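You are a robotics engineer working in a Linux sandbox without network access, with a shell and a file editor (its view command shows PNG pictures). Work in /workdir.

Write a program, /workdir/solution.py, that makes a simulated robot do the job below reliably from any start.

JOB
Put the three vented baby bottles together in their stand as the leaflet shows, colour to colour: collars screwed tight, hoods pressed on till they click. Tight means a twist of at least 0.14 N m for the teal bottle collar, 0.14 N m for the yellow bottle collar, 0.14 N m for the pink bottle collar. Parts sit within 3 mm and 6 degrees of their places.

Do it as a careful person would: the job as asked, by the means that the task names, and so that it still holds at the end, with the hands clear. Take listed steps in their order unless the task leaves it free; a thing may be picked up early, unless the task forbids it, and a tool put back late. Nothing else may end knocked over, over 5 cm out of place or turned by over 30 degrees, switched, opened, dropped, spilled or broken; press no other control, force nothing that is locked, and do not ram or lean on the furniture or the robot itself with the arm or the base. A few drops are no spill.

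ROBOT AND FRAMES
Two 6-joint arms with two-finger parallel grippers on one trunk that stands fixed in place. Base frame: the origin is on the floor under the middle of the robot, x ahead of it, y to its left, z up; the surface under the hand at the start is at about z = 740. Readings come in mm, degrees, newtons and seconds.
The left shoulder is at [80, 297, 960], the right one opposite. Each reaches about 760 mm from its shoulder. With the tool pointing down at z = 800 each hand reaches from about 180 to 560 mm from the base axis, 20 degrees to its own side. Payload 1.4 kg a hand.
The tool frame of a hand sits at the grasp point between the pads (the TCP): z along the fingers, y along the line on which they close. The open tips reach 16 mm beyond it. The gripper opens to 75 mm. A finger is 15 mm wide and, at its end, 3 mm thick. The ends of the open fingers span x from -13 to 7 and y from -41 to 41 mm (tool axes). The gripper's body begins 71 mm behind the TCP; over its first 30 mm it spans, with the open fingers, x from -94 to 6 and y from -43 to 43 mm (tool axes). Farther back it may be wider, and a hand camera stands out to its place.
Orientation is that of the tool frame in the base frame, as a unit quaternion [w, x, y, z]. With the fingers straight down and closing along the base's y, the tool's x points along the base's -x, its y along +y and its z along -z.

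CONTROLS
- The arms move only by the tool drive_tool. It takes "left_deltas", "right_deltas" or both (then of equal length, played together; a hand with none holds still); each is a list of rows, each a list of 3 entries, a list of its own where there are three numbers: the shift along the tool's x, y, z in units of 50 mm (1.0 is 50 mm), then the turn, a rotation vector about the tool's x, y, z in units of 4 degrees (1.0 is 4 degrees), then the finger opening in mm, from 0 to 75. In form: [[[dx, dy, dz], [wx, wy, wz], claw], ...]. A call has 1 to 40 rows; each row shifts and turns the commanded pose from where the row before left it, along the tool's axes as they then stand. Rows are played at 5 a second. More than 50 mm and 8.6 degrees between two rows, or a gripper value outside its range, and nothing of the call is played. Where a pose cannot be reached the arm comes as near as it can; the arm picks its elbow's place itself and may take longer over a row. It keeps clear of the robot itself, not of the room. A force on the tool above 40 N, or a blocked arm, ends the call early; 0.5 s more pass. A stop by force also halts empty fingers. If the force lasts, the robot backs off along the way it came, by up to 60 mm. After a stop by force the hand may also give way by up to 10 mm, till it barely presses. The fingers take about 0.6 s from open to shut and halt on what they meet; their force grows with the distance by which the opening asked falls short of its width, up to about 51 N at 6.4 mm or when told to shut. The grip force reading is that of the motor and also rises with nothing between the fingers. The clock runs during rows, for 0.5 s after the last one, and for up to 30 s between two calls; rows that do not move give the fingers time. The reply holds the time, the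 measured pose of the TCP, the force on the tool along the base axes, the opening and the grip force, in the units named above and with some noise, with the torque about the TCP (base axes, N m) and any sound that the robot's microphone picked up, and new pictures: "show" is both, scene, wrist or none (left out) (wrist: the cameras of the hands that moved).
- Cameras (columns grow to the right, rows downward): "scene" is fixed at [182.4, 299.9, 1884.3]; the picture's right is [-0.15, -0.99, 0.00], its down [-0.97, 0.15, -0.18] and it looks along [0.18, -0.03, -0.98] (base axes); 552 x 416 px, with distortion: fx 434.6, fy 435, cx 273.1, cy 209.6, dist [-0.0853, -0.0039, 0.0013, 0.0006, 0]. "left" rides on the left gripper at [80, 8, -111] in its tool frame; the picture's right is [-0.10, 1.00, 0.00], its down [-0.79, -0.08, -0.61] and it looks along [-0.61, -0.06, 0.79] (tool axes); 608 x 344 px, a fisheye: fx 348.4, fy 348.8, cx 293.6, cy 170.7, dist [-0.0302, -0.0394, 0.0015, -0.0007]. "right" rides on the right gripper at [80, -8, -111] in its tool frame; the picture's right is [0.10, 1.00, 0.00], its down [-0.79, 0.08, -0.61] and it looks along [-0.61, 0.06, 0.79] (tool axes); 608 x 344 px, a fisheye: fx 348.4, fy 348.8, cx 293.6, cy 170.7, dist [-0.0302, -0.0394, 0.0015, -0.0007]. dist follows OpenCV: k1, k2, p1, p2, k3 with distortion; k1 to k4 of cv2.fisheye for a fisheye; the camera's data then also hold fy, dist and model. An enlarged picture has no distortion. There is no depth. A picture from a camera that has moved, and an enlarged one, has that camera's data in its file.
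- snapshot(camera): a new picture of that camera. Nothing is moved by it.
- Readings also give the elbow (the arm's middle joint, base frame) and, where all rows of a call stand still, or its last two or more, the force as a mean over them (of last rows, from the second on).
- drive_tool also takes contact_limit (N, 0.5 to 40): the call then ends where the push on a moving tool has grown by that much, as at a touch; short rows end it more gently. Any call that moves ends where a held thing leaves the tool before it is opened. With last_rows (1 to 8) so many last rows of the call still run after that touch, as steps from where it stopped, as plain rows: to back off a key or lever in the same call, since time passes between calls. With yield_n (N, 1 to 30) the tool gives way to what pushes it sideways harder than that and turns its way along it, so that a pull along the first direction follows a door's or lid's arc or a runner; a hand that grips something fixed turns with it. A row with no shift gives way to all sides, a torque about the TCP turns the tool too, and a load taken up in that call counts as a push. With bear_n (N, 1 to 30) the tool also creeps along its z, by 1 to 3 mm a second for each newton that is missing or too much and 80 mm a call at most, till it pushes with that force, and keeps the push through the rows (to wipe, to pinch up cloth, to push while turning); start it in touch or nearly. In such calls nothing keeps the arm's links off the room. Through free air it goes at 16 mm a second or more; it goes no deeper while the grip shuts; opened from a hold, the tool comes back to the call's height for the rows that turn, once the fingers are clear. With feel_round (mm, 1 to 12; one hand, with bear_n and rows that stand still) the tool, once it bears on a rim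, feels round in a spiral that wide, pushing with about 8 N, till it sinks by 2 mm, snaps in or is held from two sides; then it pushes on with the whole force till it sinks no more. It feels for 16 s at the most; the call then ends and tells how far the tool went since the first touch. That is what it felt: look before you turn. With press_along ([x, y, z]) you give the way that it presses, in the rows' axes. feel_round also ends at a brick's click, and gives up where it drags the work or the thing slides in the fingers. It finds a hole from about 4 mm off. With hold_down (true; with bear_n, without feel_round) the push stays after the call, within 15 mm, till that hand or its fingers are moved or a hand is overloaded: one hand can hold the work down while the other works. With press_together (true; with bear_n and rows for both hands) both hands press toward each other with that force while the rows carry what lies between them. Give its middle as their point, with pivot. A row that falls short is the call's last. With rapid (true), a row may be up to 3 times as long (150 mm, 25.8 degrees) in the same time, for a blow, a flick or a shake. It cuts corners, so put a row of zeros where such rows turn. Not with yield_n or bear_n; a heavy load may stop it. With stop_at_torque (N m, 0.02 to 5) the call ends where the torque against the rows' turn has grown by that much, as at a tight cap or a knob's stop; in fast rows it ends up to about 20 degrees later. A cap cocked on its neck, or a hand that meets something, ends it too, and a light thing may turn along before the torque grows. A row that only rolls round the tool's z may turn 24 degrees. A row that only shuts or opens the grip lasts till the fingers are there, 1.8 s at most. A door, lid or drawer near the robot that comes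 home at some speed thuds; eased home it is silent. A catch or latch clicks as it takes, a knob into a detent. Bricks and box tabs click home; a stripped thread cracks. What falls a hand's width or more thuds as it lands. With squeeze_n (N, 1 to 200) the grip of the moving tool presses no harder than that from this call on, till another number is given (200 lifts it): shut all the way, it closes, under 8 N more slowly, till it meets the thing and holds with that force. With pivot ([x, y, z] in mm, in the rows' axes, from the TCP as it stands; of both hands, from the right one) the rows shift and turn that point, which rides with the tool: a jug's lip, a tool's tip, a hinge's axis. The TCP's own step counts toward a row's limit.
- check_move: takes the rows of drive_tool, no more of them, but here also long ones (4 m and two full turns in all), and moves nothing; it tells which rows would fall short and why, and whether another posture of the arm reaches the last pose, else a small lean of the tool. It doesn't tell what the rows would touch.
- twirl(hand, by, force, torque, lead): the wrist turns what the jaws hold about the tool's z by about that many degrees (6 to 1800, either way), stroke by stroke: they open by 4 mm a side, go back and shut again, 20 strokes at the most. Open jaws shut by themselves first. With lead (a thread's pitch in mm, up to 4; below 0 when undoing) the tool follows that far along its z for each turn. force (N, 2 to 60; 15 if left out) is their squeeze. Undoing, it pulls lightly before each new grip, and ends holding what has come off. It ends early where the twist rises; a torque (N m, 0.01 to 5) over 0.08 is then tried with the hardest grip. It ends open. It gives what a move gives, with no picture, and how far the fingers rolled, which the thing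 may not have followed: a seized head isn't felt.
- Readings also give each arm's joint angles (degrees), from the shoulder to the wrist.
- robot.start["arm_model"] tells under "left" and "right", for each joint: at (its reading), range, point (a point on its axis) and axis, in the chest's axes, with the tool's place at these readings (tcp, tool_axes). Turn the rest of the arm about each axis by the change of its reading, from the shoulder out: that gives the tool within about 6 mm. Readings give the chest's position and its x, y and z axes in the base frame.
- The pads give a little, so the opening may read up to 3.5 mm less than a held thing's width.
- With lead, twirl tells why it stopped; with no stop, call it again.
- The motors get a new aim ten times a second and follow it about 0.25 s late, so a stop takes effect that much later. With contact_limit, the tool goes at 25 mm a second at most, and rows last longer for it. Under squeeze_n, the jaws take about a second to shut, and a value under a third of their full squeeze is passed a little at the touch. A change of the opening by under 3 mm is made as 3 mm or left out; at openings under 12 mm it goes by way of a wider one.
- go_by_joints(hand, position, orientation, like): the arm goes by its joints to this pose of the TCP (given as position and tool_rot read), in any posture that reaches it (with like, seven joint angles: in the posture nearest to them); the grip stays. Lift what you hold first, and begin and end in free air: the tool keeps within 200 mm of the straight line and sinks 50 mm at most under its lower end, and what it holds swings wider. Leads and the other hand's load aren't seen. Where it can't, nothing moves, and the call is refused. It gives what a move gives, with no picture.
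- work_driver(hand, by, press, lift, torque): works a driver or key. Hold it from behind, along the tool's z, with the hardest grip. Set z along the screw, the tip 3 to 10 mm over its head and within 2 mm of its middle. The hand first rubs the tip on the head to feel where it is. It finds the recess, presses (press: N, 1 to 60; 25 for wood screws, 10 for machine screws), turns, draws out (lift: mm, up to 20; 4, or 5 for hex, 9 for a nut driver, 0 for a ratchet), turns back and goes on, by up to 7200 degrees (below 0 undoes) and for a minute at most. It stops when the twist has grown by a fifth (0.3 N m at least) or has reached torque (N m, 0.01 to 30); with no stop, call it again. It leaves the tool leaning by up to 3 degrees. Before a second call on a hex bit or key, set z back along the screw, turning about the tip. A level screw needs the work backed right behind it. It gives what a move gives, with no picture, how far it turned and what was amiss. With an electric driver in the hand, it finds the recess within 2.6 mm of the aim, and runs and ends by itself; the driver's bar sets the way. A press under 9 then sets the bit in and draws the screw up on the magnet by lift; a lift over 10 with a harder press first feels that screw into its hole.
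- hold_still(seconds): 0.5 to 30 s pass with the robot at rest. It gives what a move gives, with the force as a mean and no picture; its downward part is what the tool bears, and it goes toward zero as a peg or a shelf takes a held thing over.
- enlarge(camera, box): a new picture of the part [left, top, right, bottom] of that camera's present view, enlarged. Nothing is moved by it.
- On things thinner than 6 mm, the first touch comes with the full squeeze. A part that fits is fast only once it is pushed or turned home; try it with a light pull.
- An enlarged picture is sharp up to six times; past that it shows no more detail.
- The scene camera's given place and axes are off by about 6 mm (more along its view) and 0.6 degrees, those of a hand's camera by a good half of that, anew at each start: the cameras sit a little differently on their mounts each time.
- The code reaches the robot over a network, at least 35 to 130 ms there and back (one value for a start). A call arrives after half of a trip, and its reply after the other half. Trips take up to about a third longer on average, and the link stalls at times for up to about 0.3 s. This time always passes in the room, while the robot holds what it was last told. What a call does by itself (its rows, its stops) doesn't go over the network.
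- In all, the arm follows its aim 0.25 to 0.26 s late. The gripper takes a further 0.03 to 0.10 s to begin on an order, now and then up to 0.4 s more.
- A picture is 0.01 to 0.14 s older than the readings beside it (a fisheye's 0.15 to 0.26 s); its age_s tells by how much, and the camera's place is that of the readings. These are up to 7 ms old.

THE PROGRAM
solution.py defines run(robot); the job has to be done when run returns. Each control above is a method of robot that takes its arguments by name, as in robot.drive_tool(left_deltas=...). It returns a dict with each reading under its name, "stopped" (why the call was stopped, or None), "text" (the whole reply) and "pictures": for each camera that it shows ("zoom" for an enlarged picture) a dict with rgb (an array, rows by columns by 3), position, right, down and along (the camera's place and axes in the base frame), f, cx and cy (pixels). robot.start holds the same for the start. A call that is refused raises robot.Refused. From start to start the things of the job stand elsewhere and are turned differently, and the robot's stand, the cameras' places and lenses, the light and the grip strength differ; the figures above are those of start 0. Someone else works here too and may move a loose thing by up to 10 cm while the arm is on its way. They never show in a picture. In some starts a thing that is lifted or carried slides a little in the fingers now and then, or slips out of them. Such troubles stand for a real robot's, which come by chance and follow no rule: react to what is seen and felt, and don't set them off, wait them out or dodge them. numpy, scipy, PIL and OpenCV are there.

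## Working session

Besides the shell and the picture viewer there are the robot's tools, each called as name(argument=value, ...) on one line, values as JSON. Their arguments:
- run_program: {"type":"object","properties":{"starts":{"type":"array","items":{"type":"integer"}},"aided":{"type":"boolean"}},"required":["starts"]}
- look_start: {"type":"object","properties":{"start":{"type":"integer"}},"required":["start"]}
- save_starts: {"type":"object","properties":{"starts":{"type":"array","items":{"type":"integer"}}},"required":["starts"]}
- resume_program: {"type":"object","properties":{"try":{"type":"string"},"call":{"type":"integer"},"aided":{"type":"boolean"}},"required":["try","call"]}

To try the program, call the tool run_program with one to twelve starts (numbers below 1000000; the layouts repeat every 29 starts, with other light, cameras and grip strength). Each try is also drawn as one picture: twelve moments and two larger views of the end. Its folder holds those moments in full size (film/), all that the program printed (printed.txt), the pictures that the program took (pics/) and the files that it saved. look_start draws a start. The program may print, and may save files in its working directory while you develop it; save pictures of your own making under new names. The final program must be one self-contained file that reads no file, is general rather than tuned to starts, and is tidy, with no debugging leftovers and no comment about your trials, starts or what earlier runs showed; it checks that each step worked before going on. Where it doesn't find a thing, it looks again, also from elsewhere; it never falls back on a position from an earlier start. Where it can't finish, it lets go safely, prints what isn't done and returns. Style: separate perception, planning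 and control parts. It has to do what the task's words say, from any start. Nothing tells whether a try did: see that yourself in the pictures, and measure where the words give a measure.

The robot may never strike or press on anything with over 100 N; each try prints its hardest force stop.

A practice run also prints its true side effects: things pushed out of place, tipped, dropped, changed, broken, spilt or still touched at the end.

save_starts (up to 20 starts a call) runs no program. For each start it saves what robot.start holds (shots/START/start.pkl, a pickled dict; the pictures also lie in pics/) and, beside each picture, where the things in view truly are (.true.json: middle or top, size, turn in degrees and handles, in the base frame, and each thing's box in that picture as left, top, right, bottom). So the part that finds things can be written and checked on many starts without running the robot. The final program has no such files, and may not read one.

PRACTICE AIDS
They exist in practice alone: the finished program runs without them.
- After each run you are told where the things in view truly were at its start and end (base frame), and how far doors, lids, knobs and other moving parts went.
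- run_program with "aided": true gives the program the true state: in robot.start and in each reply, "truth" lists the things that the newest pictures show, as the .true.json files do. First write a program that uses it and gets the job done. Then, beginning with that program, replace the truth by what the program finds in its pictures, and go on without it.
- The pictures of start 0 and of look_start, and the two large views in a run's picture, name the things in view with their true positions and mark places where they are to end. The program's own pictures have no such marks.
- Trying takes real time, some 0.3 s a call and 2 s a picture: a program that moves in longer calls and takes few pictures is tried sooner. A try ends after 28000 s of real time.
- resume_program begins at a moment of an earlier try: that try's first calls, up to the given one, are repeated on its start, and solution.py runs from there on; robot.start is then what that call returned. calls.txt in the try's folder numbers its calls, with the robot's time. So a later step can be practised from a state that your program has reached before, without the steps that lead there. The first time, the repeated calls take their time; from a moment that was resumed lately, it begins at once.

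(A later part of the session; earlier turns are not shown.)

```bash
cd /workdir && cat src/a_geometry.py src/b_vision.py
```

```text
import collections
import contextlib
import copy
import functools
import itertools

import cv2
import numpy as np
from scipy.linalg import block_diag
from scipy.spatial.transform import Rotation

# ======================================================================================
# Geometry: rotations and the arms' kinematics. Lengths are in mm, angles in radians.
# ======================================================================================

TABLE = 740.0
UP = np.array([0.0, 0.0, 1.0])
DEG = np.pi / 180
SIDES = {"left": -1, "right": 1}
POINTING_DOWN = np.diag([-1.0, 1.0, -1.0])
UPPER_ARM = 264.0
FOREARM = np.array([245.0, 0.0, 60.0])
WRIST_LINK = 74.0
WRIST_TO_TCP = np.array([44.0, 0.0, 166.3])
PINCH = np.array([1.5, 0.0, 11.0])
WIDEST = 75.0
JOINT_LOW = np.array([-110, -70, 27, -83, -80, -112]) * DEG
JOINT_HIGH = np.array([110, 110, 165, 84, 80, 112]) * DEG


def rot(axis, angle):
    """Rotation matrices about one of the three axes, for an angle or an array of angles."""
    i, j = (axis + 1) % 3, (axis + 2) % 3
    matrix = np.zeros(np.shape(angle) + (3, 3))
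    matrix[..., axis, axis] = 1
    matrix[..., i, i] = matrix[..., j, j] = np.cos(angle)
    matrix[..., j, i] = np.sin(angle)
    matrix[..., i, j] = -matrix[..., j, i]
    return matrix


rot_x, rot_y, rot_z = (functools.partial(rot, axis) for axis in range(3))


def turn(vector):
    """The rotation matrix of a rotation vector."""
    return cv2.Rodrigues(np.array(vector, float))[0]


def turn_of(matrix):
    """The rotation vector of a rotation matrix."""
    return Rotation.from_matrix(matrix).as_rotvec()


def unit(v):
    return v / (np.linalg.norm(v, axis=-1, keepdims=True) + 1e-12)


def swing(a, b):
    """The shortest rotation that takes direction a to direction b."""
    return turn(unit(np.cross(a, b) + [1e-9, 0, 0]) * angle_between(a, b))


def angle_between(a, b):
    return np.arctan2(np.linalg.norm(np.cross(a, b)), np.dot(a, b))


def heading(azimuth):
    return rot_z(azimuth)[..., 0]


def flat_distance(a, b):
    return float(np.hypot(a[0] - b[0], a[1] - b[1]))


def tool_axes(azimuth, lean):
    """The tool with its jaws closing level and its fingers leaning from plumb toward the azimuth."""
    return rot_z(azimuth) @ rot_y(-lean) @ POINTING_DOWN


def arm_base(side):
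    return np.array([60.0, -300.0 * SIDES[side], 960.0])


def skeleton(side, q):
    """Shoulder, elbow, pitch joint, wrist point, TCP and tool axes of the ideal arm."""
    q = np.moveaxis(q, -1, 0)
    plane = rot_z(q[0])
    shoulder = arm_base(side) + plane[..., 0] * 20
    elbow = shoulder + (plane @ rot_y(q[1]))[..., 2] * UPPER_ARM
    pitch_joint = elbow + plane @ rot_y(q[1] + q[2] - np.pi / 2) @ FOREARM
    link = plane @ rot_y(q[1] + q[2] + q[3] - np.pi)
    wrist = pitch_joint - link[..., 2] * WRIST_LINK
    axes = link @ rot_x(-q[4]) @ rot_z(-q[5]) @ POINTING_DOWN
    return shoulder, elbow, pitch_joint, wrist, wrist + axes @ WRIST_TO_TCP, axes


def forward(side, q):
    return skeleton(side, q)[4:]


def inverse(side, tcp, axes):
    """Joint angles of the ideal arm with its elbow up; not a number beyond its reach."""
    wrist = tcp - axes @ WRIST_TO_TCP - arm_base(side)
    azimuth = np.arctan2(wrist[..., 1], wrist[..., 0])
    hand = rot_z(-azimuth) @ axes @ POINTING_DOWN
    pitch, sway = np.arctan2(hand[..., 0, 2], hand[..., 2, 2]), np.arcsin(np.clip(hand[..., 1, 2], -1, 1))
    rolled = rot_x(sway) @ rot_y(-pitch) @ hand
    out = np.hypot(wrist[..., 0], wrist[..., 1]) + np.sin(pitch) * WRIST_LINK - 20
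    up = wrist[..., 2] + np.cos(pitch) * WRIST_LINK
    cosine = (UPPER_ARM ** 2 + out ** 2 + up ** 2 - FOREARM @ FOREARM) / (2 * UPPER_ARM * np.hypot(out, up))
    shoulder = np.arctan2(out, up) - np.arccos(np.where(np.abs(cosine) < 1, cosine, np.nan))
    forearm = np.arctan2(np.cos(shoulder) * UPPER_ARM - up, out - np.sin(shoulder) * UPPER_ARM)
    elbow = forearm + np.arctan2(FOREARM[2], FOREARM[0]) + np.pi / 2 - shoulder
    return np.stack([azimuth, shoulder, elbow, pitch + np.pi - shoulder - elbow, sway,
                     -np.arctan2(rolled[..., 1, 0], rolled[..., 0, 0])], -1)


def freedom(q):
    """How far the joint nearest to one of its limits is from it; negative where there are no such angles."""
    return np.nan_to_num(np.minimum(q - JOINT_LOW, JOINT_HIGH - q).min(-1), nan=-1)


def jacobian(side, q, point=None):
    """How a point riding with the tool (rows 0-2) and the tool's turn (rows 3-5) follow the joints."""
    shoulder, elbow, pitch_joint, wrist, tcp, axes = skeleton(side, q)
    across = rot_z(q[0])[:, 1]
    sway_axis = -(rot_z(q[0]) @ rot_y(q[1] + q[2] + q[3] - np.pi))[:, 0]
    joint_axes = np.array([UP, across, across, across, sway_axis, axes[:, 2]])
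    pivots = np.array([arm_base(side), shoulder, elbow, pitch_joint, wrist, wrist])
    return np.vstack([np.cross(joint_axes, (tcp if point is None else point) - pivots).T, joint_axes.T])


def weight_torques(side, q):
    """Roughly the torque (N m) with which the arm's own weight loads each joint."""
    shoulder, elbow, pitch_joint, wrist, _, axes = skeleton(side, q)
    masses = np.array([1.5, 1.0, 0.45, 1.1])
    centres = np.stack([(shoulder + elbow) / 2, (elbow + pitch_joint) / 2, wrist, wrist + 70 * axes[..., 2]], -2)
    plane, torques = rot_z(q[..., 0]), np.zeros(q.shape)
    for k, pivot in enumerate((shoulder, elbow, pitch_joint)):
        torques[..., k + 1] = ((centres[..., k:, :] - pivot[..., None, :]) @ plane)[..., 0] @ masses[k:]
    torques[..., 4] = -70 * masses[3] * np.sin(q[..., 4]) * np.cos(q[..., 1:4].sum(-1) - np.pi)
    return torques * 9.81e-3


class ArmModel:
    """Where an arm and its camera truly are for given motor readings.

    The errors: 6 joint offsets, 4 flexes under weight, 6 plays, the base's shift (3) and tilt (2),
    and the camera mount's shift (3) and turn (3).
    """

    OFFSET, FLEX, PLAY = slice(0, 6), slice(6, 10), slice(10, 16)
    SHIFT, TILT, MOUNT = slice(16, 19), slice(19, 21), slice(21, 27)
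    EXPECTED = np.r_[np.zeros(6), np.array([0, 0, 0.25, 1.4]) * DEG,
                     np.array([0.11, 0.08, 0.02, 0.04, 0.18, 0.07]) * DEG, 0, 0, 0, 0, -0.8 * DEG, np.zeros(6)]
    SPREAD = np.r_[np.array([1.5, 1.5, 1.5, 3, 3, 3, 0.06, 0.1, 0.4, 0.8]) * DEG, np.full(6, 0.06 * DEG),
                   12, 12, 5, 0.7 * DEG, 0.7 * DEG, 4, 3, 4, np.full(3, 0.4 * DEG)]

    def __init__(self, side, errors=None):
        self.side = side
        self.errors = self.EXPECTED.copy() if errors is None else errors
        s = SIDES[side]
        u, _, v = np.linalg.svd(np.array([[0.098 * s, 0.995, 0], [-0.787, 0.078 * s, -0.612],
                                          [-0.609, 0.06 * s, 0.791]]).T)
        self.nominal_mount = np.array([80.5, -8.0 * s, -111.0]), u @ v

    def bend(self, q, slack):
        e = self.errors
        return e[self.OFFSET] + np.r_[0, e[self.FLEX], 0] * weight_torques(self.side, q) - e[self.PLAY] * slack

    def mount(self):
        e = self.errors[self.MOUNT]
        return self.nominal_mount[0] + e[:3], turn(e[3:]) @ self.nominal_mount[1]

    def shift(self, q):
        """The base's shift as it shows at the hand: along a stretched arm only so much of it does."""
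        along = (rot_z(q[..., 0]) @ rot_y(q[..., 1] + q[..., 2] / 2 - 7 * DEG))[..., 2]
        outward, most = along @ self.errors[self.SHIFT], 39 * np.sin(q[..., 2] / 2 - 9 * DEG)
        return self.errors[self.SHIFT] + along * (np.clip(outward, -most, most) - outward)[..., None]

    def tool(self, q, slack=0):
        tcp, axes = forward(self.side, q + self.bend(q, slack))
        base, tilt = arm_base(self.side), turn(np.r_[self.errors[self.TILT], 0])
        return base + self.shift(q) + (tcp - base) @ tilt.T, tilt @ axes

    def camera(self, q, slack=0):
        (tcp, axes), (place, view) = self.tool(q, slack), self.mount()
        return tcp + axes @ place, axes @ view

    def joints(self, tcp, axes, slack=0):
        """The readings at which the tool truly has this pose."""
        base, tilt, q = arm_base(self.side), turn(np.r_[self.errors[self.TILT], 0]), JOINT_HIGH
        for _ in range(3):
            q = inverse(self.side, base + (tcp - base - self.shift(q)) @ tilt, tilt.T @ axes)
        return q - self.bend(q - self.errors[self.OFFSET], slack)

# ======================================================================================
# Perception, part 1: pictures, the shapes of the parts, and fitting the one to the other.
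# ======================================================================================

class View:
    """A picture and the pose of the camera that took it."""

    def __init__(self, picture):
        self.rgb = picture["rgb"]
        self.size = np.array(self.rgb.shape[1::-1])
        self.focal = np.array([picture["f"], picture.get("fy", picture["f"])])
        self.centre = np.array([picture["cx"], picture["cy"]])
        self.lens, self.distortion = picture.get("model"), picture.get("dist")
        self.eye = np.array(picture["position"], float)
        u, _, v = np.linalg.svd(np.array([picture["right"], picture["down"], picture["along"]]).T)
        self.axes = u @ v
        self.lab = cv2.cvtColor(self.rgb.astype(np.float32) / 255, cv2.COLOR_RGB2Lab)
        self.hidden = np.zeros(self.rgb.shape[:2], np.float32)
        self._slopes = self._palette = None

    def project(self, points):
        return self.project_own((np.asarray(points, float) - self.eye) @ self.axes)

    def project_own(self, points):
        """Pixels of points given in the camera's own axes."""
        xy = points[..., :2] / np.maximum(points[..., 2:], 1e-3)
        r2, k = (xy ** 2).sum(-1, keepdims=True), self.distortion
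        if self.lens == "fisheye":
            r = np.sqrt(r2) + 1e-9
            t = np.minimum(np.arctan(r), 1.25)
            xy = xy / r * t * (1 + t ** 2 * (k[0] + t ** 2 * (k[1] + t ** 2 * (k[2] + t ** 2 * k[3]))))
        elif self.lens == "radial":
            r2, x, y = np.minimum(r2, 1.5), xy[..., :1], xy[..., 1:]
            xy = xy * (1 + r2 * (k[0] + r2 * (k[1] + r2 * k[4]))) + np.concatenate(
                [2 * k[2] * x * y + k[3] * (r2 + 2 * x * x), k[2] * (r2 + 2 * y * y) + 2 * k[3] * x * y], -1)
        return xy * self.focal + self.centre

    def shift(self, step):
        self.eye, self.axes = self.eye + step[:3], turn(step[3:]) @ self.axes

    def shows(self, pixels, margin=0):
        return ((pixels >= margin) & (pixels <= self.size - 1 - margin)).all(-1)

    def clear(self, pixels, margin=0):
        """Whether these pixels are in the picture and not covered by the robot."""
        return self.shows(pixels, margin) & (sample(self.hidden, pixels) < 0.1)

    def pixel_size(self, point):
        return np.linalg.norm(point - self.eye) / self.focal[0]

    def pull(self, points, normals):
        """How far each point's pixel moves along its normal for 1 mm along the three axes."""
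        moved = self.project(points[:, None] + 0.01 * np.eye(3)) - self.project(points)[:, None]
        return np.einsum("nij,nj->ni", moved, normals) / 0.01

    def leverage(self, edges):
        """How far each edge's pixel moves across the edge for a shift and a turn of the camera."""
        pull = self.pull(edges.points, edges.across)
        return -np.hstack([pull, np.cross(edges.points - self.eye, pull)])

    def slopes(self):
        if self._slopes is None:
            smooth = cv2.GaussianBlur(self.lab, (0, 0), 1.2)
            self._slopes = cv2.Sobel(smooth, cv2.CV_32F, 1, 0) / 8, cv2.Sobel(smooth, cv2.CV_32F, 0, 1) / 8
        return self._slopes

    def palette(self):
        self._palette = self._palette or Palette(self)
        return self._palette

    def hide(self, corners, margin):
        """Marks the convex body with these corners as covering the picture."""
        between = np.linspace(0, 1, 5)[:, None, None, None]
        points = (corners[:, None] * between + corners[None] * (1 - between)).reshape(-1, 3)
        points = points[(points - self.eye) @ self.axes[:, 2] > 10]
        if len(points):
            hull = cv2.convexHull(np.clip(self.project(points), -3000, 3000).astype(np.int32))
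            cv2.fillConvexPoly(self.hidden, hull, 1.0)
            cv2.polylines(self.hidden, [hull], True, 1.0, 2 * margin + 1)


def sample(image, pixels):
    """The image's values at pixels of any array shape."""
    flat = np.asarray(pixels, np.float32).reshape(-1, 2)
    padded = np.zeros((len(flat) // 1024 + 1, 1024, 2), np.float32)
    padded.reshape(-1, 2)[:len(flat)] = flat
    values = cv2.remap(image, padded, None, cv2.INTER_LINEAR, borderMode=cv2.BORDER_REPLICATE)
    return values.reshape((-1,) + image.shape[2:])[:len(flat)].reshape(pixels.shape[:-1] + image.shape[2:])


INNER, SMOOTH, CREASE = -1, 0, 1


class Shape:
    """A solid of revolution. Its profile runs (radius, height, kind of corner) out, up and in again."""

    def __init__(self, profile):
        profile = np.array(profile, float)
        self.corners, self.kinds = profile[:, :2], profile[:, 2]
        self.radius, self.height = self.corners.max(0)
        self.sides = np.roll(self.corners, -1, 0) - self.corners
        self.normals = unit(self.sides[:, ::-1] * [1, -1])
        section = np.zeros((int(self.height * 4) + 12, int(self.radius * 4) + 12), np.uint8)
        cv2.fillPoly(section, [np.round((self.corners * 4 + [0, 4]) * 16).astype(np.int32)], 1, shift=4)
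        self.section = cv2.erode(section, np.ones((3, 3), np.uint8), borderType=cv2.BORDER_REPLICATE) > 0

    def contains(self, points):
        column = (np.hypot(points[..., 0], points[..., 1]) * 4 + 0.5).astype(int)
        row = (points[..., 2] * 4 + 4.5).astype(int)
        return self.section[np.clip(row, 0, len(self.section) - 1), np.minimum(column, self.section.shape[1] - 1)]

    def edges(self, eye, spacing):
        """Points, tangents and normals of the edges that face the eye, and which of them are outline."""
        away, bearing = np.hypot(eye[0], eye[1]) + 1e-9, np.arctan2(eye[1], eye[0])
        rows = []
        for i, (r, h) in enumerate(self.corners):
            if self.kinds[i] == INNER:
                continue
            count = max(8, int(2 * np.pi * r / spacing))
            angles = (np.arange(count) + 0.5) * 2 * np.pi / count
            below, above = (n[0] * (away * np.cos(angles) - r) + n[1] * (eye[2] - h) > 0
                            for n in (self.normals[i - 1], self.normals[i]))
            keep = (below ^ above) | (below & above & (self.kinds[i] == CREASE))
            normal = unit(self.normals[i - 1] + self.normals[i])
            rows += [(r, h, a, *normal, 0, 1, 0, outline) for a, outline in zip(angles[keep], (below ^ above)[keep])]
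            normal, side = self.normals[i], self.sides[i]
            if self.kinds[(i + 1) % len(self.kinds)] != INNER and normal[0] > 0.05:
                cosine = (normal[0] * r - normal[1] * (eye[2] - h)) / (normal[0] * away)
                count = int(np.linalg.norm(side) / spacing + 0.7) if abs(cosine) < 1 else 0
                rows += [(*(self.corners[i] + side * (k + 0.5) / count), sign * np.arccos(cosine), *normal,
                          side[0], 0, side[1], 1) for k in range(count) for sign in (-1, 1)]
        r, h, angle, normal_out, normal_up, along_out, along_round, along_up, outline = np.array(rows).T[..., None]
        out = np.hstack([np.cos(angle + bearing), np.sin(angle + bearing), 0 * angle])
        tangents = unit(along_out * out + along_round * np.cross(UP, out) + along_up * UP)
        return r * out + h * UP, tangents, normal_out * out + normal_up * UP, outline[:, 0] > 0


SHAPES = {
    "well": Shape([(0, 0, INNER), (31, 0, INNER), (31, 7, CREASE), (31, 31.2, CREASE), (30.2, 32, SMOOTH),
                   (28.2, 32, SMOOTH), (26.8, 30, CREASE), (26.8, 8, CREASE), (0, 8, INNER)]),
    "bottle": Shape([(0, 0, INNER), (23.1, 0, SMOOTH), (26, 2.8, SMOOTH), (26.05, 74, CREASE), (26.1, 79.5, CREASE),
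                     (23.8, 87.1, SMOOTH), (19.4, 92.1, SMOOTH), (19.8, 96.2, SMOOTH), (20, 105, SMOOTH),
                     (19.4, 108, CREASE), (17, 108, CREASE), (17, 92, INNER), (24, 80, INNER), (24, 3, INNER),
                     (0, 3, INNER)]),
    "vent": Shape([(0, 0, INNER), (3.9, 0, SMOOTH), (4, 67, CREASE), (14.6, 67, SMOOTH), (16.4, 69, SMOOTH),
                   (16.4, 72, CREASE), (19, 72, SMOOTH), (19, 74, CREASE), (13, 74, SMOOTH), (13, 76.5, CREASE),
                   (12, 77.5, SMOOTH), (7, 77.5, SMOOTH), (7, 85.9, CREASE), (6, 87, SMOOTH), (0, 87, INNER)]),
    "teat": Shape([(0, 0, INNER), (19.1, 0, SMOOTH), (19.1, 2, CREASE), (15.2, 2, CREASE), (15.4, 12, SMOOTH),
                   (13.7, 19.1, SMOOTH), (8, 25.2, SMOOTH), (5, 29.9, SMOOTH), (5.7, 35.7, SMOOTH),
                   (4.6, 38.4, SMOOTH), (3.5, 39.8, SMOOTH), (0, 40, INNER)]),
    "collar": Shape([(21, 0, INNER), (24.6, 0, SMOOTH), (24.6, 13.8, CREASE), (22.6, 13.8, SMOOTH),
                     (22.6, 18.8, CREASE), (21.3, 20, SMOOTH), (16, 20.1, CREASE), (16, 17, INNER), (21, 17, INNER)]),
    "capped": Shape([(0, 0, INNER), (23.1, 0, SMOOTH), (26, 2.8, SMOOTH), (26.05, 74, CREASE), (26.1, 79.5, CREASE),
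                     (23.8, 87.1, SMOOTH), (19.4, 92.1, SMOOTH), (19.8, 96, SMOOTH), (24.6, 96, CREASE),
                     (24.6, 109.8, CREASE), (22.6, 109.8, SMOOTH), (22.6, 114.8, CREASE), (21.3, 116, SMOOTH),
                     (15.3, 116, CREASE), (15.4, 122, SMOOTH), (13.7, 129.1, SMOOTH), (8, 135.2, SMOOTH),
                     (5, 139.9, SMOOTH), (5.7, 145.7, SMOOTH), (3.5, 149.8, SMOOTH), (0, 150, INNER)]),
    "hood": Shape([(0, 0, INNER), (25.2, 0, SMOOTH), (25.1, 21.7, SMOOTH), (23.5, 32, SMOOTH), (18.5, 40.3, SMOOTH),
                   (11.1, 44.4, SMOOTH), (0, 45, INNER)]),
}


class Body:
    """A part with its place: the middle of its foot and the direction of its axis.

    A well also has a stack: the parts that are in it, placed relative to its foot.
    """

    def __init__(self, kind, colour, foot, axis=UP, stack=()):
        self.kind, self.colour, self.shape, self.stack = kind, colour, SHAPES[kind], stack
        self.foot, self.axis = np.array(foot, float), np.array(axis, float)

    def __repr__(self):
        return f"{self.colour} {self.kind}" if self.colour else self.kind

    def at(self, height):
        return self.foot + self.axis * height

    def middle(self):
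        return self.at(self.shape.height / 2)

    def axes(self):
        return swing(UP, self.axis)

    def moved(self, foot, axis=None):
        return Body(self.kind, self.colour, foot, self.axis if axis is None else axis, self.stack)

    def carried(self, origin, axes):
        """This body, given in a frame, in the coordinates in which that frame is given."""
        return self.moved(origin + axes @ self.foot, axes @ self.axis)

    def within(self, origin, axes):
        return self.moved((self.foot - origin) @ axes, self.axis @ axes)

    def contents(self):
        return [part.moved(self.foot + part.foot) for part in self.stack]

    def points(self, spacing):
        """Points all over the surface."""
        outer = self.shape.corners[self.shape.kinds != INNER]
        profile = np.vstack([np.linspace(a, b, int(np.linalg.norm(b - a) / spacing) + 1, endpoint=False)
                             for a, b in zip(outer, outer[1:])] + [outer[-1:]])
        out = heading(np.linspace(0, 2 * np.pi, int(2 * np.pi * self.shape.radius / spacing), endpoint=False))
        return self.foot + (profile[:, :1, None] * out + profile[:, 1:, None] * UP).reshape(-1, 3) @ self.axes().T

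    def screens(self, points, eye):
        """Which of the points this body hides from the eye."""
        rays, to_middle = unit(eye - points), self.middle() - points
        bound = np.hypot(self.shape.radius, self.shape.height / 2)
        nearest = (to_middle * rays).sum(1)
        crossing = ((to_middle ** 2).sum(1) - nearest ** 2 < bound ** 2) & (nearest > -bound)
        if crossing.any():
            steps, axes = nearest[crossing, None] + np.arange(-bound, bound), self.axes()
            trail = ((points[crossing] - self.foot)[:, None] + steps[..., None] * rays[crossing, None]) @ axes
            crossing[crossing] = (self.shape.contains(trail) & (steps > 0.5)).any(1)
        return crossing


class Edges:
    """Points on edges in space, with their pixels and their directions in a view."""

    def __init__(self, view, points, tangents, outward, outline):
        self.points, self.outline = points, outline
        self.pixels = view.project(points)
        self.along = unit(view.project(points + 0.1 * tangents) - self.pixels)
        across = self.along[:, ::-1] * [1, -1]
        flipped = ((view.project(points + 0.1 * outward) - self.pixels) * across).sum(1) < 0
        self.across = np.where(flipped[:, None], -across, across)

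    @staticmethod
    def of(view, body, others=(), spacing=4.0, unscreened=False, squash=np.eye(3)):
        """The edges of a body that a view can show, some pixels apart; squash is how a grip deforms it."""
        axes = body.axes()
        points, tangents, outward, outline = body.shape.edges((view.eye - body.foot) @ axes,
                                                              spacing * view.pixel_size(body.middle()))
        points, tangents, outward = points @ axes.T, tangents @ axes.T @ squash, outward @ axes.T
        probes, points = body.foot + points + 0.3 * outward, body.foot + points @ squash
        seen = unscreened | view.clear(view.project(points), 3) & ((points - view.eye) @ view.axes[:, 2] > 20)
        for screen in (body, *body.contents(), *others):
            seen[seen] = ~screen.screens(probes[seen], view.eye)
        return Edges(view, points[seen], tangents[seen], outward[seen], outline[seen])

    def __len__(self):
        return len(self.points)

    def only(self, chosen):
        part = copy.copy(self)
        vars(part).update({name: values[chosen] for name, values in vars(self).items()})
        return part

    @staticmethod
    def joined(parts):
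        whole = copy.copy(parts[0])
        vars(whole).update({name: np.concatenate([vars(part)[name] for part in parts]) for name in vars(whole)})
        return whole

    def match(self, view, reach):
        """For each point, how far off the picture's edge lies (pixels) and how plain that edge is (0 to 1)."""
        steps = np.arange(-reach - 1.5, reach + 1.51, 0.5)
        lines = self.pixels[:, None] + steps[:, None] * self.across[:, None]
        colours = sum(sample(view.lab, lines + k * self.along[:, None]) for k in (-1, 0, 1)) / 3
        slope, steps = np.linalg.norm(colours[:, 4:] - colours[:, :-4], axis=2), steps[2:-2]
        peaks = (slope[:, 1:-1] >= slope[:, :-2]) & (slope[:, 1:-1] > slope[:, 2:])
        merit = peaks * np.sqrt(slope[:, 1:-1]) * np.exp(-0.5 * (steps[1:-1] / reach) ** 2)
        best, each = merit.argmax(1) + 1, np.arange(len(self))
        before, peak, after = slope[each, best - 1], slope[each, best], slope[each, best + 1]
        offsets = steps[best] + 0.25 * (before - after) / np.minimum(before - 2 * peak + after, -1e-6)
        return np.clip(offsets, -reach, reach), np.clip((peak - 2.5) / 8, 0, 1) * (merit.max(1) > 0)

    def evidence(self, view, pixels):
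        """The mean strength (0 to 1) of the picture's edges across these edges, were they at these pixels."""
        slope_x, slope_y = (sample(s, pixels) for s in view.slopes())
        across = np.linalg.norm(slope_x * self.across[:, :1] + slope_y * self.across[:, 1:], axis=-1)
        along = np.linalg.norm(slope_x * self.along[:, :1] + slope_y * self.along[:, 1:], axis=-1)
        weights = np.where(self.outline, 1.0, 0.5)
        return (np.clip(across - along, 0, 4) * view.clear(pixels)) @ weights / (4 * weights.sum())


def robust_step(design, offsets, weights, scale, prior, prior_pull):
    """One outlier-proof least-squares step; returns it and the information that the data gave."""
    step = np.zeros(design.shape[1])
    for _ in range(4):
        trusted = weights / (1 + ((offsets - design @ step) / scale) ** 2)
        information = design.T @ (design * trusted[:, None])
        step = np.linalg.solve(information + prior, design.T @ (trusted * offsets) + prior @ prior_pull)
    return step, information


class Fit:
    """A body fitted to a view. quality is the share of its outline that the picture bears out."""

    def __init__(self, view, guess, others=(), spread=(3, 3, 3), sway=0.0, reaches=(5, 3, 2, 1.5), pivot=None,
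                 squash=np.eye(3)):
        self.body, self.quality, self.count, self.shown = guess.moved(guess.foot), 0.0, 0, 0.0
        prior, total = np.diag(1 / np.r_[spread, np.full(3, max(sway, 1e-5))] ** 2), np.zeros(6)
        pivot = guess.shape.height / 2 if pivot is None else pivot
        for reach in reaches:
            edges = Edges.of(view, self.body, others, squash=squash)
            if edges.outline.sum() < 8:
                return
            offsets, weights = edges.match(view, reach)
            pull, centre = view.pull(edges.points, edges.across), self.body.at(pivot)
            design = np.hstack([pull, np.cross(edges.points - centre, pull)])
            step, self.information = robust_step(design, offsets, weights * np.where(edges.outline, 1, 0.4),
                                                 reach / 3, prior, -total)
            total += step
            axis = turn(step[3:]) @ self.body.axis
            self.body = guess.moved(centre + step[:3] - axis * pivot, axis)
        agrees = (np.abs(offsets - design @ step) < 0.8) * np.minimum(2 * weights, 1)
        self.count, self.quality = int(edges.outline.sum()), float(agrees[edges.outline].mean())
        self.shown = self.count / Edges.of(view, self.body, unscreened=True).outline.sum()

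    def scatter(self, view):
        """The covariance of the fitted middle: what the edges leave open plus what the shape may be off."""
        ray = self.body.middle() - view.eye
        return (np.linalg.inv(self.information[:3, :3] + 1e-3 * np.eye(3)) / self.quality ** 2
                + np.outer(ray, ray) * 0.008 ** 2 + np.eye(3) * (0.15 + 0.3 * view.pixel_size(view.eye + ray)) ** 2)


def mosaic(tiles):
    """One picture put together from enlarged pictures of the same camera."""
    f = min(tile["f"] for tile in tiles)
    corners = np.array([(np.array(corner) - [tile["cx"], tile["cy"]]) * f / tile["f"] for tile in tiles
                        for corner in ((0, 0), tile["rgb"].shape[1::-1])])
    centre, size = -corners.min(0), np.ptp(corners, axis=0).astype(int)
    rgb = np.zeros((size[1], size[0], 3), np.uint8)
    for tile in tiles:
        scale = f / tile["f"]
        warp = np.c_[np.eye(2) * scale, centre - np.array([tile["cx"], tile["cy"]]) * scale]
        cv2.warpAffine(tile["rgb"], warp, tuple(size), rgb, cv2.INTER_LINEAR, cv2.BORDER_TRANSPARENT)
    return dict(tiles[0], rgb=rgb, f=f, cx=centre[0], cy=centre[1])


FINGER_OUTLINE = np.array([(7, 23.8, -50.9), (6.8, 16.6, -32.7), (6.9, 10.1, -17.7), (6.6, 7.5, -10.4),
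                           (6.7, 2.9, 15.3), (7, 1.8, 15.9), (6, 0, 16.1), (-4.3, 0, 15.9), (-17.6, 0, 1),
                           (-37.4, 1.4, -20.7)])
FINGER_PIECES = [np.array(corners, float) for corners in (
    [(7, 0, 16), (7, 2.8, 16), (-4.3, 0, 16), (7, 7.5, -10), (-27, 0, -10), (7, 0, -10)],
    [(7, 7.5, -10), (-27, 0, -10), (7, 0, -10), (7, 27, -56), (7, 0, -56), (-66, 0, -50)],
    [(8, 28, -54), (8, -50, -62), (-92, -50, -62), (-92, 28, -54), (8, 28, -90), (8, -50, -90)])]


def hide_fingers(view, tcp, axes, gap):
    for side in (-1, 1):
        for piece in FINGER_PIECES:
            view.hide(tcp + ((piece + [0, gap / 2, 0]) * [1, side, 1]) @ axes.T, 3)


def fit_mount(view, gap):
    """Moves a view that is posed in its tool's frame until the open fingers fit; returns the information gained."""
    sides = [(a + (b - a) * t, b - a) for a, b in zip(FINGER_OUTLINE, FINGER_OUTLINE[1:])
             for t in np.arange(0.8, np.linalg.norm(b - a), 1.6) / np.linalg.norm(b - a)]
    points, tangents = np.array(sides).transpose(1, 0, 2) + [[[0, gap / 2, 0]], [[0, 0, 0]]]
    points, tangents = np.vstack([points, points * [1, -1, 1]]), unit(np.vstack([tangents, tangents * [1, -1, 1]]))
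    prior, total = np.diag(1 / ArmModel.SPREAD[ArmModel.MOUNT] ** 2), np.zeros(6)
    for reach in (20, 14, 10, 6, 4, 2, 2):
        edges = Edges(view, points, tangents, tangents, np.ones(len(points), bool))
        offsets, weights = edges.match(view, reach)
        step, information = robust_step(view.leverage(edges), offsets, weights * view.shows(edges.pixels, 3),
                                        reach / 3, prior, -total)
        view.shift(step)
        total += step
    return information
```

```bash
cd /workdir && cat src/h_job.py
```

```text
# ======================================================================================
# Control, part 2: the skills. Each checks its outcome and raises Setback if it failed.
# ======================================================================================

class Hands:
    RUN_DOWN = 570 * DEG
    SCREW_PUSH = 11.0
    TIGHT = 0.55
    SCREWED_SEAT = 104.0
    TRIES_WITH_GRIP = 2

    def __init__(self, rig, eyes, planner):
        self.rig, self.arms, self.eyes, self.planner = rig, rig.arms, eyes, planner
        self.last_handled, self.last_grip, self.tries_with_grip = None, None, 0

    def other(self, arm):
        return self.arms["left" if arm.side == "right" else "right"]

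    def nearest(self, part):
        return self.arms["left" if part.foot[1] > 0 else "right"]

    def go(self, arm, goal, more=()):
        arm.travel(self.planner.route(arm, goal, more), free=True)

    def park(self, arm):
        goal = (WAITING if arm.held else PARKED)[arm.side]
        if np.abs(arm.q - goal).max() > 5 * DEG:
            self.go(arm, goal)

    def use(self, side):
        self.park(self.other(self.arms[side]))
        return self.arms[side]

    def inspect(self, arm, landmark, near):
        """Makes sure from well above that a loose part or the stand is still where it was, or finds it close by."""
        self.last_handled = arm, landmark
        group = self.eyes.known("well") if landmark.kind == "well" else [landmark]
        for q in self.planner.vantages(arm, landmark, near):
            self.go(arm, q)
            self.eyes.look(arm, toppled=not stands(landmark))
            if landmark not in self.eyes.merits:
                break
            if set(group) & set(self.eyes.confirmed):
                return
            self.eyes.doubt(group)
        for body in group:
            self.eyes.forget(body)
        raise Setback(f"the {landmark} is not where it was")

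    def reach_for(self, arm, part, held, axes):
        """Brings the open fingers round a part; returns the part as measured on the way."""
        self.last_grip = arm.side, held
        tcp, axes = carrying(held, part, axes)
        arm.grip(opening_for(part))
        self.go(arm, arm.model.joints(tcp - APPROACH * axes[:, 2], axes))
        self.eyes.doubt([part])
        seen = self.eyes.locate(self.eyes.look(arm, toppled=not stands(part)), part, sway_of(part), faint=True)
        if seen is None:
            self.eyes.forget(part)
            raise Setback(f"the {part} is not to be seen in front of the hand")
        tcp, axes = carrying(held, seen, axes)
        arm.glide(tcp + 1.5 * UP, axes)
        arm.settle(PINCH, tcp + axes @ PINCH, 1.8, 1.5)
        in_tool = seen.within(*arm.pose())
        view = self.eyes.look(arm, toppled=not stands(part))
        seen = self.eyes.relocate(view, in_tool.carried(*arm.pose()), pinched_at(held))
        arm.settle(PINCH, seen.at(pinched_at(held)), 3.0, 2.8)
        return seen

    def close_on(self, arm, part):
        how = HANDLING[part.kind]
        arm.grip(how.width + 7)
        arm.grip(0, how.squeeze)
        if not self.grips(arm, part):
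            raise Setback(f"the fingers missed the {part} and stopped {arm.gap:.0f} mm apart")

    def grips(self, arm, part):
        return arm.claw == 0 and HANDLING[part.kind].least < arm.gap < HANDLING[part.kind].width + 5

    def leave(self, arm, part):
        """Opens the fingers and draws them back along themselves."""
        arm.grip(opening_for(part))
        arm.held = None
        tcp, axes = arm.pose()
        arm.glide(tcp - APPROACH * axes[:, 2] + 2 * UP, axes)

    def pick(self, move, well=None):
        """Picks up a loose part, or the top one out of a well."""
        arm, part = self.use(move.side), move.part
        _, axes = self.planner.stance(arm.side, move.held, part)
        self.inspect(arm, well or part, arm.model.joints(*carrying(move.held, part, axes)))
        part = well.contents()[-1] if well else part
        if part.colour != move.held.colour:
            raise Setback(f"the {move.held} has turned out to be {part.colour}")
        cost, axes = self.planner.stance(arm.side, move.held, part)
        if cost > min(move.cost + Planner.DIRECT, Planner.HOPELESS):
            raise Setback(f"the {part} needs another grip")
        seen = self.reach_for(arm, part, move.held, axes)
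        self.close_on(arm, part)
        tcp, axes = arm.pose()
        arm.held = arm.taken = centred(seen.within(tcp, axes))
        self.tries_with_grip = 0
        if well:
            well.stack.pop()
        self.eyes.forget(part)
        arm.glide(tcp + way_out(part, axes), axes)
        return arm

    def put_down(self, arm, spot):
        """Stands the held part on the table."""
        _, axes = self.planner.stance(arm.side, arm.held, spot)
        for height in (70, 14):
            tcp, axes = carrying(arm.held, spot.moved(spot.foot + height * UP), axes)
            if height == 70:
                self.go(arm, arm.model.joints(tcp, axes))
            else:
                arm.glide(tcp, axes)
            self.eyes.refit_held(self.eyes.look(arm), arm)
        arm.glide(*carrying(arm.held, spot.moved(spot.foot - 2.5 * UP), axes), pace=5)
        part = spot.moved(np.r_[arm.where(arm.held.foot)[:2], spot.foot[2]])
        self.last_handled = arm, part
        self.leave(arm, part)
        self.eyes.note(part, 3, (2, 2, 0.3))

    def sight_seat(self, arm, well):
        """Measures the held part and, if the picture has room for it, its seat; returns the seat."""
        view = self.eyes.look(arm)
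        if not (self.grips(arm, arm.held) and self.eyes.refit_held(view, arm)):
            raise Setback(f"the {arm.held} is not to be seen in the fingers")
        if well not in self.eyes.merits:
            raise Setback(f"the {well} is not where it was")
        return self.eyes.seat(view, well, arm.held)

    def insert(self, arm, well):
        """Sets the held part into a well, or onto what the well holds."""
        self.tries_with_grip += 1
        how = HANDLING[arm.held.kind]
        seat = arm.held.moved(well.at(how.seat), UP)
        _, axes = self.planner.stance(arm.side, arm.held, seat)
        self.inspect(arm, well, arm.model.joints(*carrying(arm.held, seat, axes)))
        seat = seat.moved(well.at(how.seat))
        tcp, axes = carrying(arm.held, seat, self.planner.stance(arm.side, arm.held, seat)[1])
        self.go(arm, arm.model.joints(tcp + way_out(seat, axes), axes))
        self.sight_seat(arm, well)
        self.rig.heard = ""
        for beyond in (0, -0.5, -1.5, 1.3):
            home, short = self.lower(arm, well, axes, beyond)
            if seat.kind == "hood":
                home = "snap" in self.rig.heard or home and self.press_home(arm)
            if home or short > how.narrow + 6:
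                break
        if not home and (seat.kind == "hood" or short > 5.5):
            self.withdraw(arm, well, seat)
            raise Setback(f"the {seat} doesn't go home")
        well.stack.append(seat.moved(how.seat * UP))
        self.last_handled = arm, seat
        self.leave(arm, seat)
        self.eyes.atlas.loosen(well, (1, 1, 0))
        if seat.kind != "hood":
            self.check_seated(arm, well)

    def withdraw(self, arm, well, seat):
        """Lifts a part that has jammed, to be gripped anew, and makes sure of what was under it."""
        self.tries_with_grip = self.TRIES_WITH_GRIP
        tcp, axes = arm.pose()
        arm.glide(tcp + way_out(seat, axes), axes, pace=6)
        if well.stack:
            self.check_seated(arm, well)

    def lower(self, arm, well, axes, beyond):
        """Lines the held part up over its seat, or a little beyond, and lets it down.

        Tells whether it is home, and by how much it has stopped short.
        """
        how, aside = HANDLING[arm.held.kind], beyond * unit(axes[:, 0] * [-1, -1, 0])
        arm.glide(*carrying(arm.held, arm.held.moved(well.at(how.seat + how.narrow + 9), UP), axes), pace=8)
        for _ in range(2):
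            mouth = self.sight_seat(arm, well).at(how.mouth) + aside
            if not arm.settle(arm.held.at(how.mouth), mouth + how.narrow * UP, 1.5 if how.narrow > 20 else 0.7):
                break
        if how.narrow > 20:
            arm.sink(arm.held.foot, mouth[2] + how.narrow - 5)
            arm.glide(*carrying(arm.held, arm.held.moved(mouth - 3 * UP, UP), axes), pace=6)
        else:
            arm.sink(arm.held.at(how.mouth), mouth[2] - 4)
        seat = self.sight_seat(arm, well)
        part = arm.held.carried(*arm.pose())
        return misfit(part, seat, squeezed=True) < 1, (part.at(how.mouth) - seat.at(how.mouth))[2]

    def press_home(self, arm):
        """Pushes the held hood down harder and harder until it clicks."""
        q = arm.q
        arm.grip(0, 42)
        with contextlib.suppress(Setback):
            for force in (12, 18, 23, 27, 31, 34):
                arm.follow([q, q], push=[force - 3, force])
                if "snap" in self.rig.heard:
                    break
            arm.follow([arm.q] * 3, push=[0.6 * force, 0.25 * force, 0])
        return "snap" in self.rig.heard

    def views_of(self, arm, part):
        """Looks at a part from where the hand is and then, as long as more is asked for, from other sides."""
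        yield self.eyes.look(arm)
        for q in self.planner.vantages(arm, part, arm.q):
            self.go(arm, q)
            yield self.eyes.look(arm)

    def check_seated(self, arm, well):
        """Looks whether the top part in a well sits as it should; if in doubt, from other sides too."""
        part, sightings = well.contents()[-1], []
        for count, view in enumerate(self.views_of(arm, part)):
            sightings += filter(None, [self.eyes.audit(view, well)])
            if len(sightings) == 3 or count == 0 and sightings and sightings[0].misfit < 0.65:
                break
        sightings.sort(key=lambda sighting: sighting.misfit)
        if not sightings or np.median([sighting.misfit for sighting in sightings]) > 1:
            well.stack.pop()
            if sightings:
                self.eyes.note(sightings[len(sightings) // 2].part, 3, (2, 2, 2))
            elif well.stack:
                self.check_seated(arm, well)
            raise Setback(f"the {part} doesn't sit right")

    def run_down(self, well):
        """Screws a collar down its bottle's neck in the stand, stroke by stroke."""
        collar = well.contents()[-1]
        side, held, axes, stroke = self.planner.screwing(collar)
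        arm = self.use(side)
        self.inspect(arm, well, arm.model.joints(*carrying(held, collar, axes)))
        collar = self.reach_for(arm, well.contents()[-1], held, axes)
        top, bottom = collar.at(HANDLING["collar"].grip), well.at(self.SCREWED_SEAT + HANDLING["collar"].grip)
        strokes = int(np.ceil(self.RUN_DOWN / stroke))
        for k in range(strokes):
            self.close_on(arm, collar)
            centre = np.r_[top[:2], max(top[2] - 5 * k / strokes, bottom[2])]
            arm.orbit(centre, UP, stroke, self.SCREW_PUSH, 5 / strokes, axes)
            arm.follow([arm.q] * 2)
            if k + 1 < strokes:
                arm.grip(opening_for(collar))
                centre[2] = max(centre[2] - 5 / strokes, bottom[2])
                arm.orbit(centre, UP, -stroke, start=rot_z(-stroke) @ axes)
                arm.settle(PINCH, centre, 2.0, 2.0)
        self.leave(arm, collar)
        heights = (self.eyes.collar_height(view, well) for view in self.views_of(arm, collar))
        if not any(height < self.SCREWED_SEAT + 2.5 for height in heights):
            raise Setback(f"the {collar} hasn't gone down its thread")
        self.eyes.unite(well.colour)

    def tighten(self, arm):
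        """Has the other hand hold the bottle, and turns the collar until it stops hard."""
        helper = self.other(arm)
        place, axes, stroke, held, helper_axes = self.planner.meeting(arm, helper)
        self.go(arm, arm.model.joints(*carrying(arm.held, place, axes)))
        self.eyes.refit_held(self.eyes.look(arm), arm)
        tcp, axes = arm.pose()
        bottle = arm.held.carried(tcp, axes)
        in_the_way = [tcp + hand_points(arm.side, WIDEST) @ axes.T, bottle.points(2.5)]
        goal, helper_axes = carrying(held, bottle, helper_axes)
        helper.grip(WIDEST)
        self.go(helper, helper.model.joints(goal - APPROACH * helper_axes[:, 2], helper_axes), in_the_way)
        helper.glide(goal, helper_axes)
        helper.settle(PINCH, goal + helper_axes @ PINCH, 2.5, 2.5)
        try:
            helper.grip(59)
            helper.grip(0, 40)
            if not self.grips(helper, bottle):
                raise Setback(f"the second hand missed the {bottle}")
            arm.grip(0, 42)
            return self.turn_to_stop(arm, bottle.axis, stroke)
        finally:
            if self.grips(arm, bottle):
                self.leave(helper, bottle)
                self.go(helper, PARKED[helper.side], in_the_way)
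            elif self.grips(helper, bottle):
                arm.held = None
                helper.held = helper.taken = bottle.within(*helper.pose())

    def turn_to_stop(self, arm, axis, stroke):
        centre, start = arm.where(PINCH), arm.pose()[1]
        for _ in range(5):
            for angle in np.arange(0, stroke, 5 * DEG):
                arm.orbit(centre, axis, 5 * DEG, start=turn(-angle * axis) @ start)
                if arm.moment @ axis > self.TIGHT:
                    arm.follow([arm.q] * 2)
                    return
            arm.grip(66)
            arm.orbit(centre, axis, -stroke, start=turn(-stroke * axis) @ start)
            arm.settle(PINCH, centre, 2.0, 2.0)
            self.close_on(arm, arm.held)
        raise Setback(f"the collar of the {arm.held} doesn't come tight")

    def recover(self):
        """After a setback: notes what has left the fingers, and takes the hands up and away from the things."""
        self.planner.failed_grips += filter(None, [self.last_grip])
        self.last_grip = None
        for arm in self.arms.values():
            if arm.held and not self.grips(arm, arm.held):
                self.last_handled = arm, resting(arm.held, arm.where(PINCH)[:2])
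                arm.held = None
            with contextlib.suppress(Setback):
                if not arm.held:
                    arm.grip(max(arm.claw, arm.gap + 18))
                if arm.where(PINCH)[2] < 930:
                    path = arm.q + np.outer((3, 6, 9), Planner.RAISE)
                    arm.travel(np.clip(path, JOINT_LOW + DEG, JOINT_HIGH - DEG), pace=14)


# ======================================================================================
# The job: the leaflet's steps in their order, each for all three bottles.
# ======================================================================================

class Job:
    STEPS = ("bottle", "vent", "teat", "collar", "hood")
    PATIENCE = 28

    def __init__(self, robot):
        atlas = Atlas()
        self.rig = Rig(robot, atlas.models)
        self.eyes = Eyes(robot, self.rig.arms, atlas)
        self.planner = Planner(self.eyes, self.rig.arms)
        self.hands = Hands(self.rig, self.eyes, self.planner)
        self.tight, self.unfound, self.searches = set(), 0, 0

    def done(self, step, colour):
        kinds = [part.kind for part in self.eyes.stacks[colour]]
        if step == "collar":
            return "capped" in kinds and colour in self.tight
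        return step in kinds or step != "hood" and ("capped", colour) in self.eyes.inventory

    def undone(self):
        return [(step, colour) for step in self.STEPS for colour in COLOURS if not self.done(step, colour)]

    def carry_out(self):
        self.survey()
        rounds = collections.Counter()
        while self.undone():
            step = self.undone()[0][0]
            rounds[step] += 1
            if rounds[step] > self.PATIENCE:
                raise Setback(f"the {step}s take too many tries")
            to_do = self.undone()
            try:
                self.advance(step)
            except Setback as setback:
                print(f"Trying again: {setback}.")
                self.hands.recover()
            if len(self.undone()) < len(to_do):
                self.planner.failed_grips.clear()

    def survey(self):
        for arm in self.rig.arms.values():
            arm.travel(np.linspace(arm.q, PARKED[arm.side], 9))
        views = [self.eyes.look(survey=True)]
        self.eyes.slabs = sum(find_fixtures(views), [])
        for arm in self.rig.arms.values():
            for q in LOOKOUTS[arm.side]:
                arm.travel(np.linspace(arm.q, q, 9))
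                views.append(self.eyes.look(arm, survey=True))
            arm.travel(np.linspace(arm.q, PARKED[arm.side], 9))
        self.eyes.slabs = sum(find_fixtures(views), [])

    def lookouts(self):
        """Cameras and postures for a search: round the part last handled or the stand, then all over the table."""
        spots = [self.hands.last_handled] if self.hands.last_handled else []
        if any(part.kind == "well" for part in self.eyes.missing()):
            spots += [(self.hands.nearest(well), well) for well in self.eyes.known("well")[:2]]
        for arm, part in spots:
            for q in self.planner.vantages(arm, part, arm.q):
                yield arm, q
        yield None, None
        self.searches += 1
        aside = np.array([-8, 0, 0, 0, 0, 50]) * DEG * np.sin(2.0 * self.searches)
        for arm in self.rig.arms.values():
            for q in [WAITING[arm.side]] if arm.held else LOOKOUTS[arm.side] + aside:
                yield arm, q

    def search(self):
        for arm, q in self.lookouts():
            if not self.eyes.missing():
                return
            if arm:
                self.hands.go(self.hands.use(arm.side), q)
            else:
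                for arm_in_the_way in self.rig.arms.values():
                    self.hands.park(arm_in_the_way)
            self.eyes.look(arm, toppled=True)

    def advance(self, step):
        """Does the next thing that this step of the leaflet needs."""
        if len(self.eyes.missing()) > self.unfound:
            self.search()
        self.unfound = len(self.eyes.missing())
        wells = [self.eyes.well(colour) for colour in COLOURS if not self.done(step, colour)]
        if None in wells:
            self.unfound = 0
            raise Setback("the stand is not to be seen")
        wells.sort(key=lambda well: -well.foot[0])
        for arm in self.rig.arms.values():
            if arm.held:
                free = [well for well in wells if takes(well, arm.held) and not self.eyes.lying_on(well)]
                return self.deliver(arm, free)
        for well in wells:
            if step == "collar" and top_of(well) == "collar":
                return self.hands.run_down(well)
            if step == "collar" and top_of(well) == "capped":
                bottle = well.contents()[-1]
                return self.hands.pick(self.planner.move(bottle, 2 * self.planner.grips(bottle)), well)
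        self.fetch(step, wells)

    def candidates(self, kind, well, count):
        if kind == "bottle":
            self.name_bottles()
        parts = self.eyes.known(kind)[:count] if kind in ("vent", "teat") else self.eyes.known(kind, well.colour)[:1]
        return [part for part in self.eyes.lying_on(well) if takes(well, part)] or parts

    def name_bottles(self):
        """Gives the last bottle the colour that is left over, and looks again at those whose band wasn't seen."""
        bottles = self.eyes.known("bottle")
        named = {body.colour for body in bottles + self.eyes.stacked() if body.kind == "bottle"}
        nameless = [body for body in bottles if not body.colour]
        if len(nameless) == 1 and len(set(COLOURS) - named) == 1:
            nameless[0].colour, = set(COLOURS) - named
        elif nameless and set(COLOURS) - named:
            bottle = nameless[0]
            arm = self.hands.use(self.hands.nearest(bottle).side)
            if not any(bottle.colour for _ in self.hands.views_of(arm, bottle)):
                self.eyes.forget(bottle)
            raise Setback("a bottle's colour wasn't known")

    def fetch(self, step, wells):
        errands, homes = [], {}
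        for rank, well in enumerate(wells):
            kind = "capped" if step == "collar" and not well.stack else step
            seat = Body(kind, None if kind in ("vent", "teat") else well.colour, well.at(HANDLING[kind].seat))
            errands += [(part, seat, 3 * rank) for part in self.candidates(kind, well, len(wells))]
            homes[seat] = well
        if not errands:
            self.unfound = 0
            raise Setback(f"no {step} is to be seen")
        move, seat = self.planner.best_move(errands)
        if move.cost > Planner.HOPELESS:
            self.eyes.forget(move.part)
            raise Setback(f"there is no way to take the {move.part} where it seems to be")
        arm = self.hands.pick(move)
        if move.spot:
            self.hands.put_down(arm, move.spot)
        else:
            self.deliver(arm, [homes[seat]])

    def deliver(self, arm, wells):
        """Takes the part in a hand to one of these wells, or failing that stands it on the table."""
        if arm.held.kind == "capped" and arm.held.colour not in self.tight:
            self.hands.tighten(arm)
            self.tight.add(arm.held.colour)
        for well in wells if self.hands.tries_with_grip < Hands.TRIES_WITH_GRIP else ():
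            seat = arm.held.moved(well.at(HANDLING[arm.held.kind].seat), UP)
            if self.planner.stance(arm.side, arm.held, seat)[0] < Planner.AWKWARD:
                return self.hands.insert(arm, well)
        self.hands.put_down(arm, self.planner.stopover(arm))

    def stand_back(self):
        """Puts down whatever is still held and takes the hands away."""
        for arm in 2 * list(self.rig.arms.values()):
            try:
                if arm.held:
                    self.hands.put_down(self.hands.use(arm.side), self.planner.stopover(arm))
                self.hands.park(arm)
            except Setback:
                self.hands.recover()

    def report(self):
        undone = [f"{colour} {step}" for step, colour in self.undone()]
        print("Not done: " + ", ".join(undone) + "." if undone else "All three bottles are put together.")


def run(robot):
    job = Job(robot)
    for phase in (job.carry_out, job.stand_back):
        try:
            phase()
        except (Setback, robot.Refused) as trouble:
            print(f"Stopping: {trouble}.")
    job.report()
```

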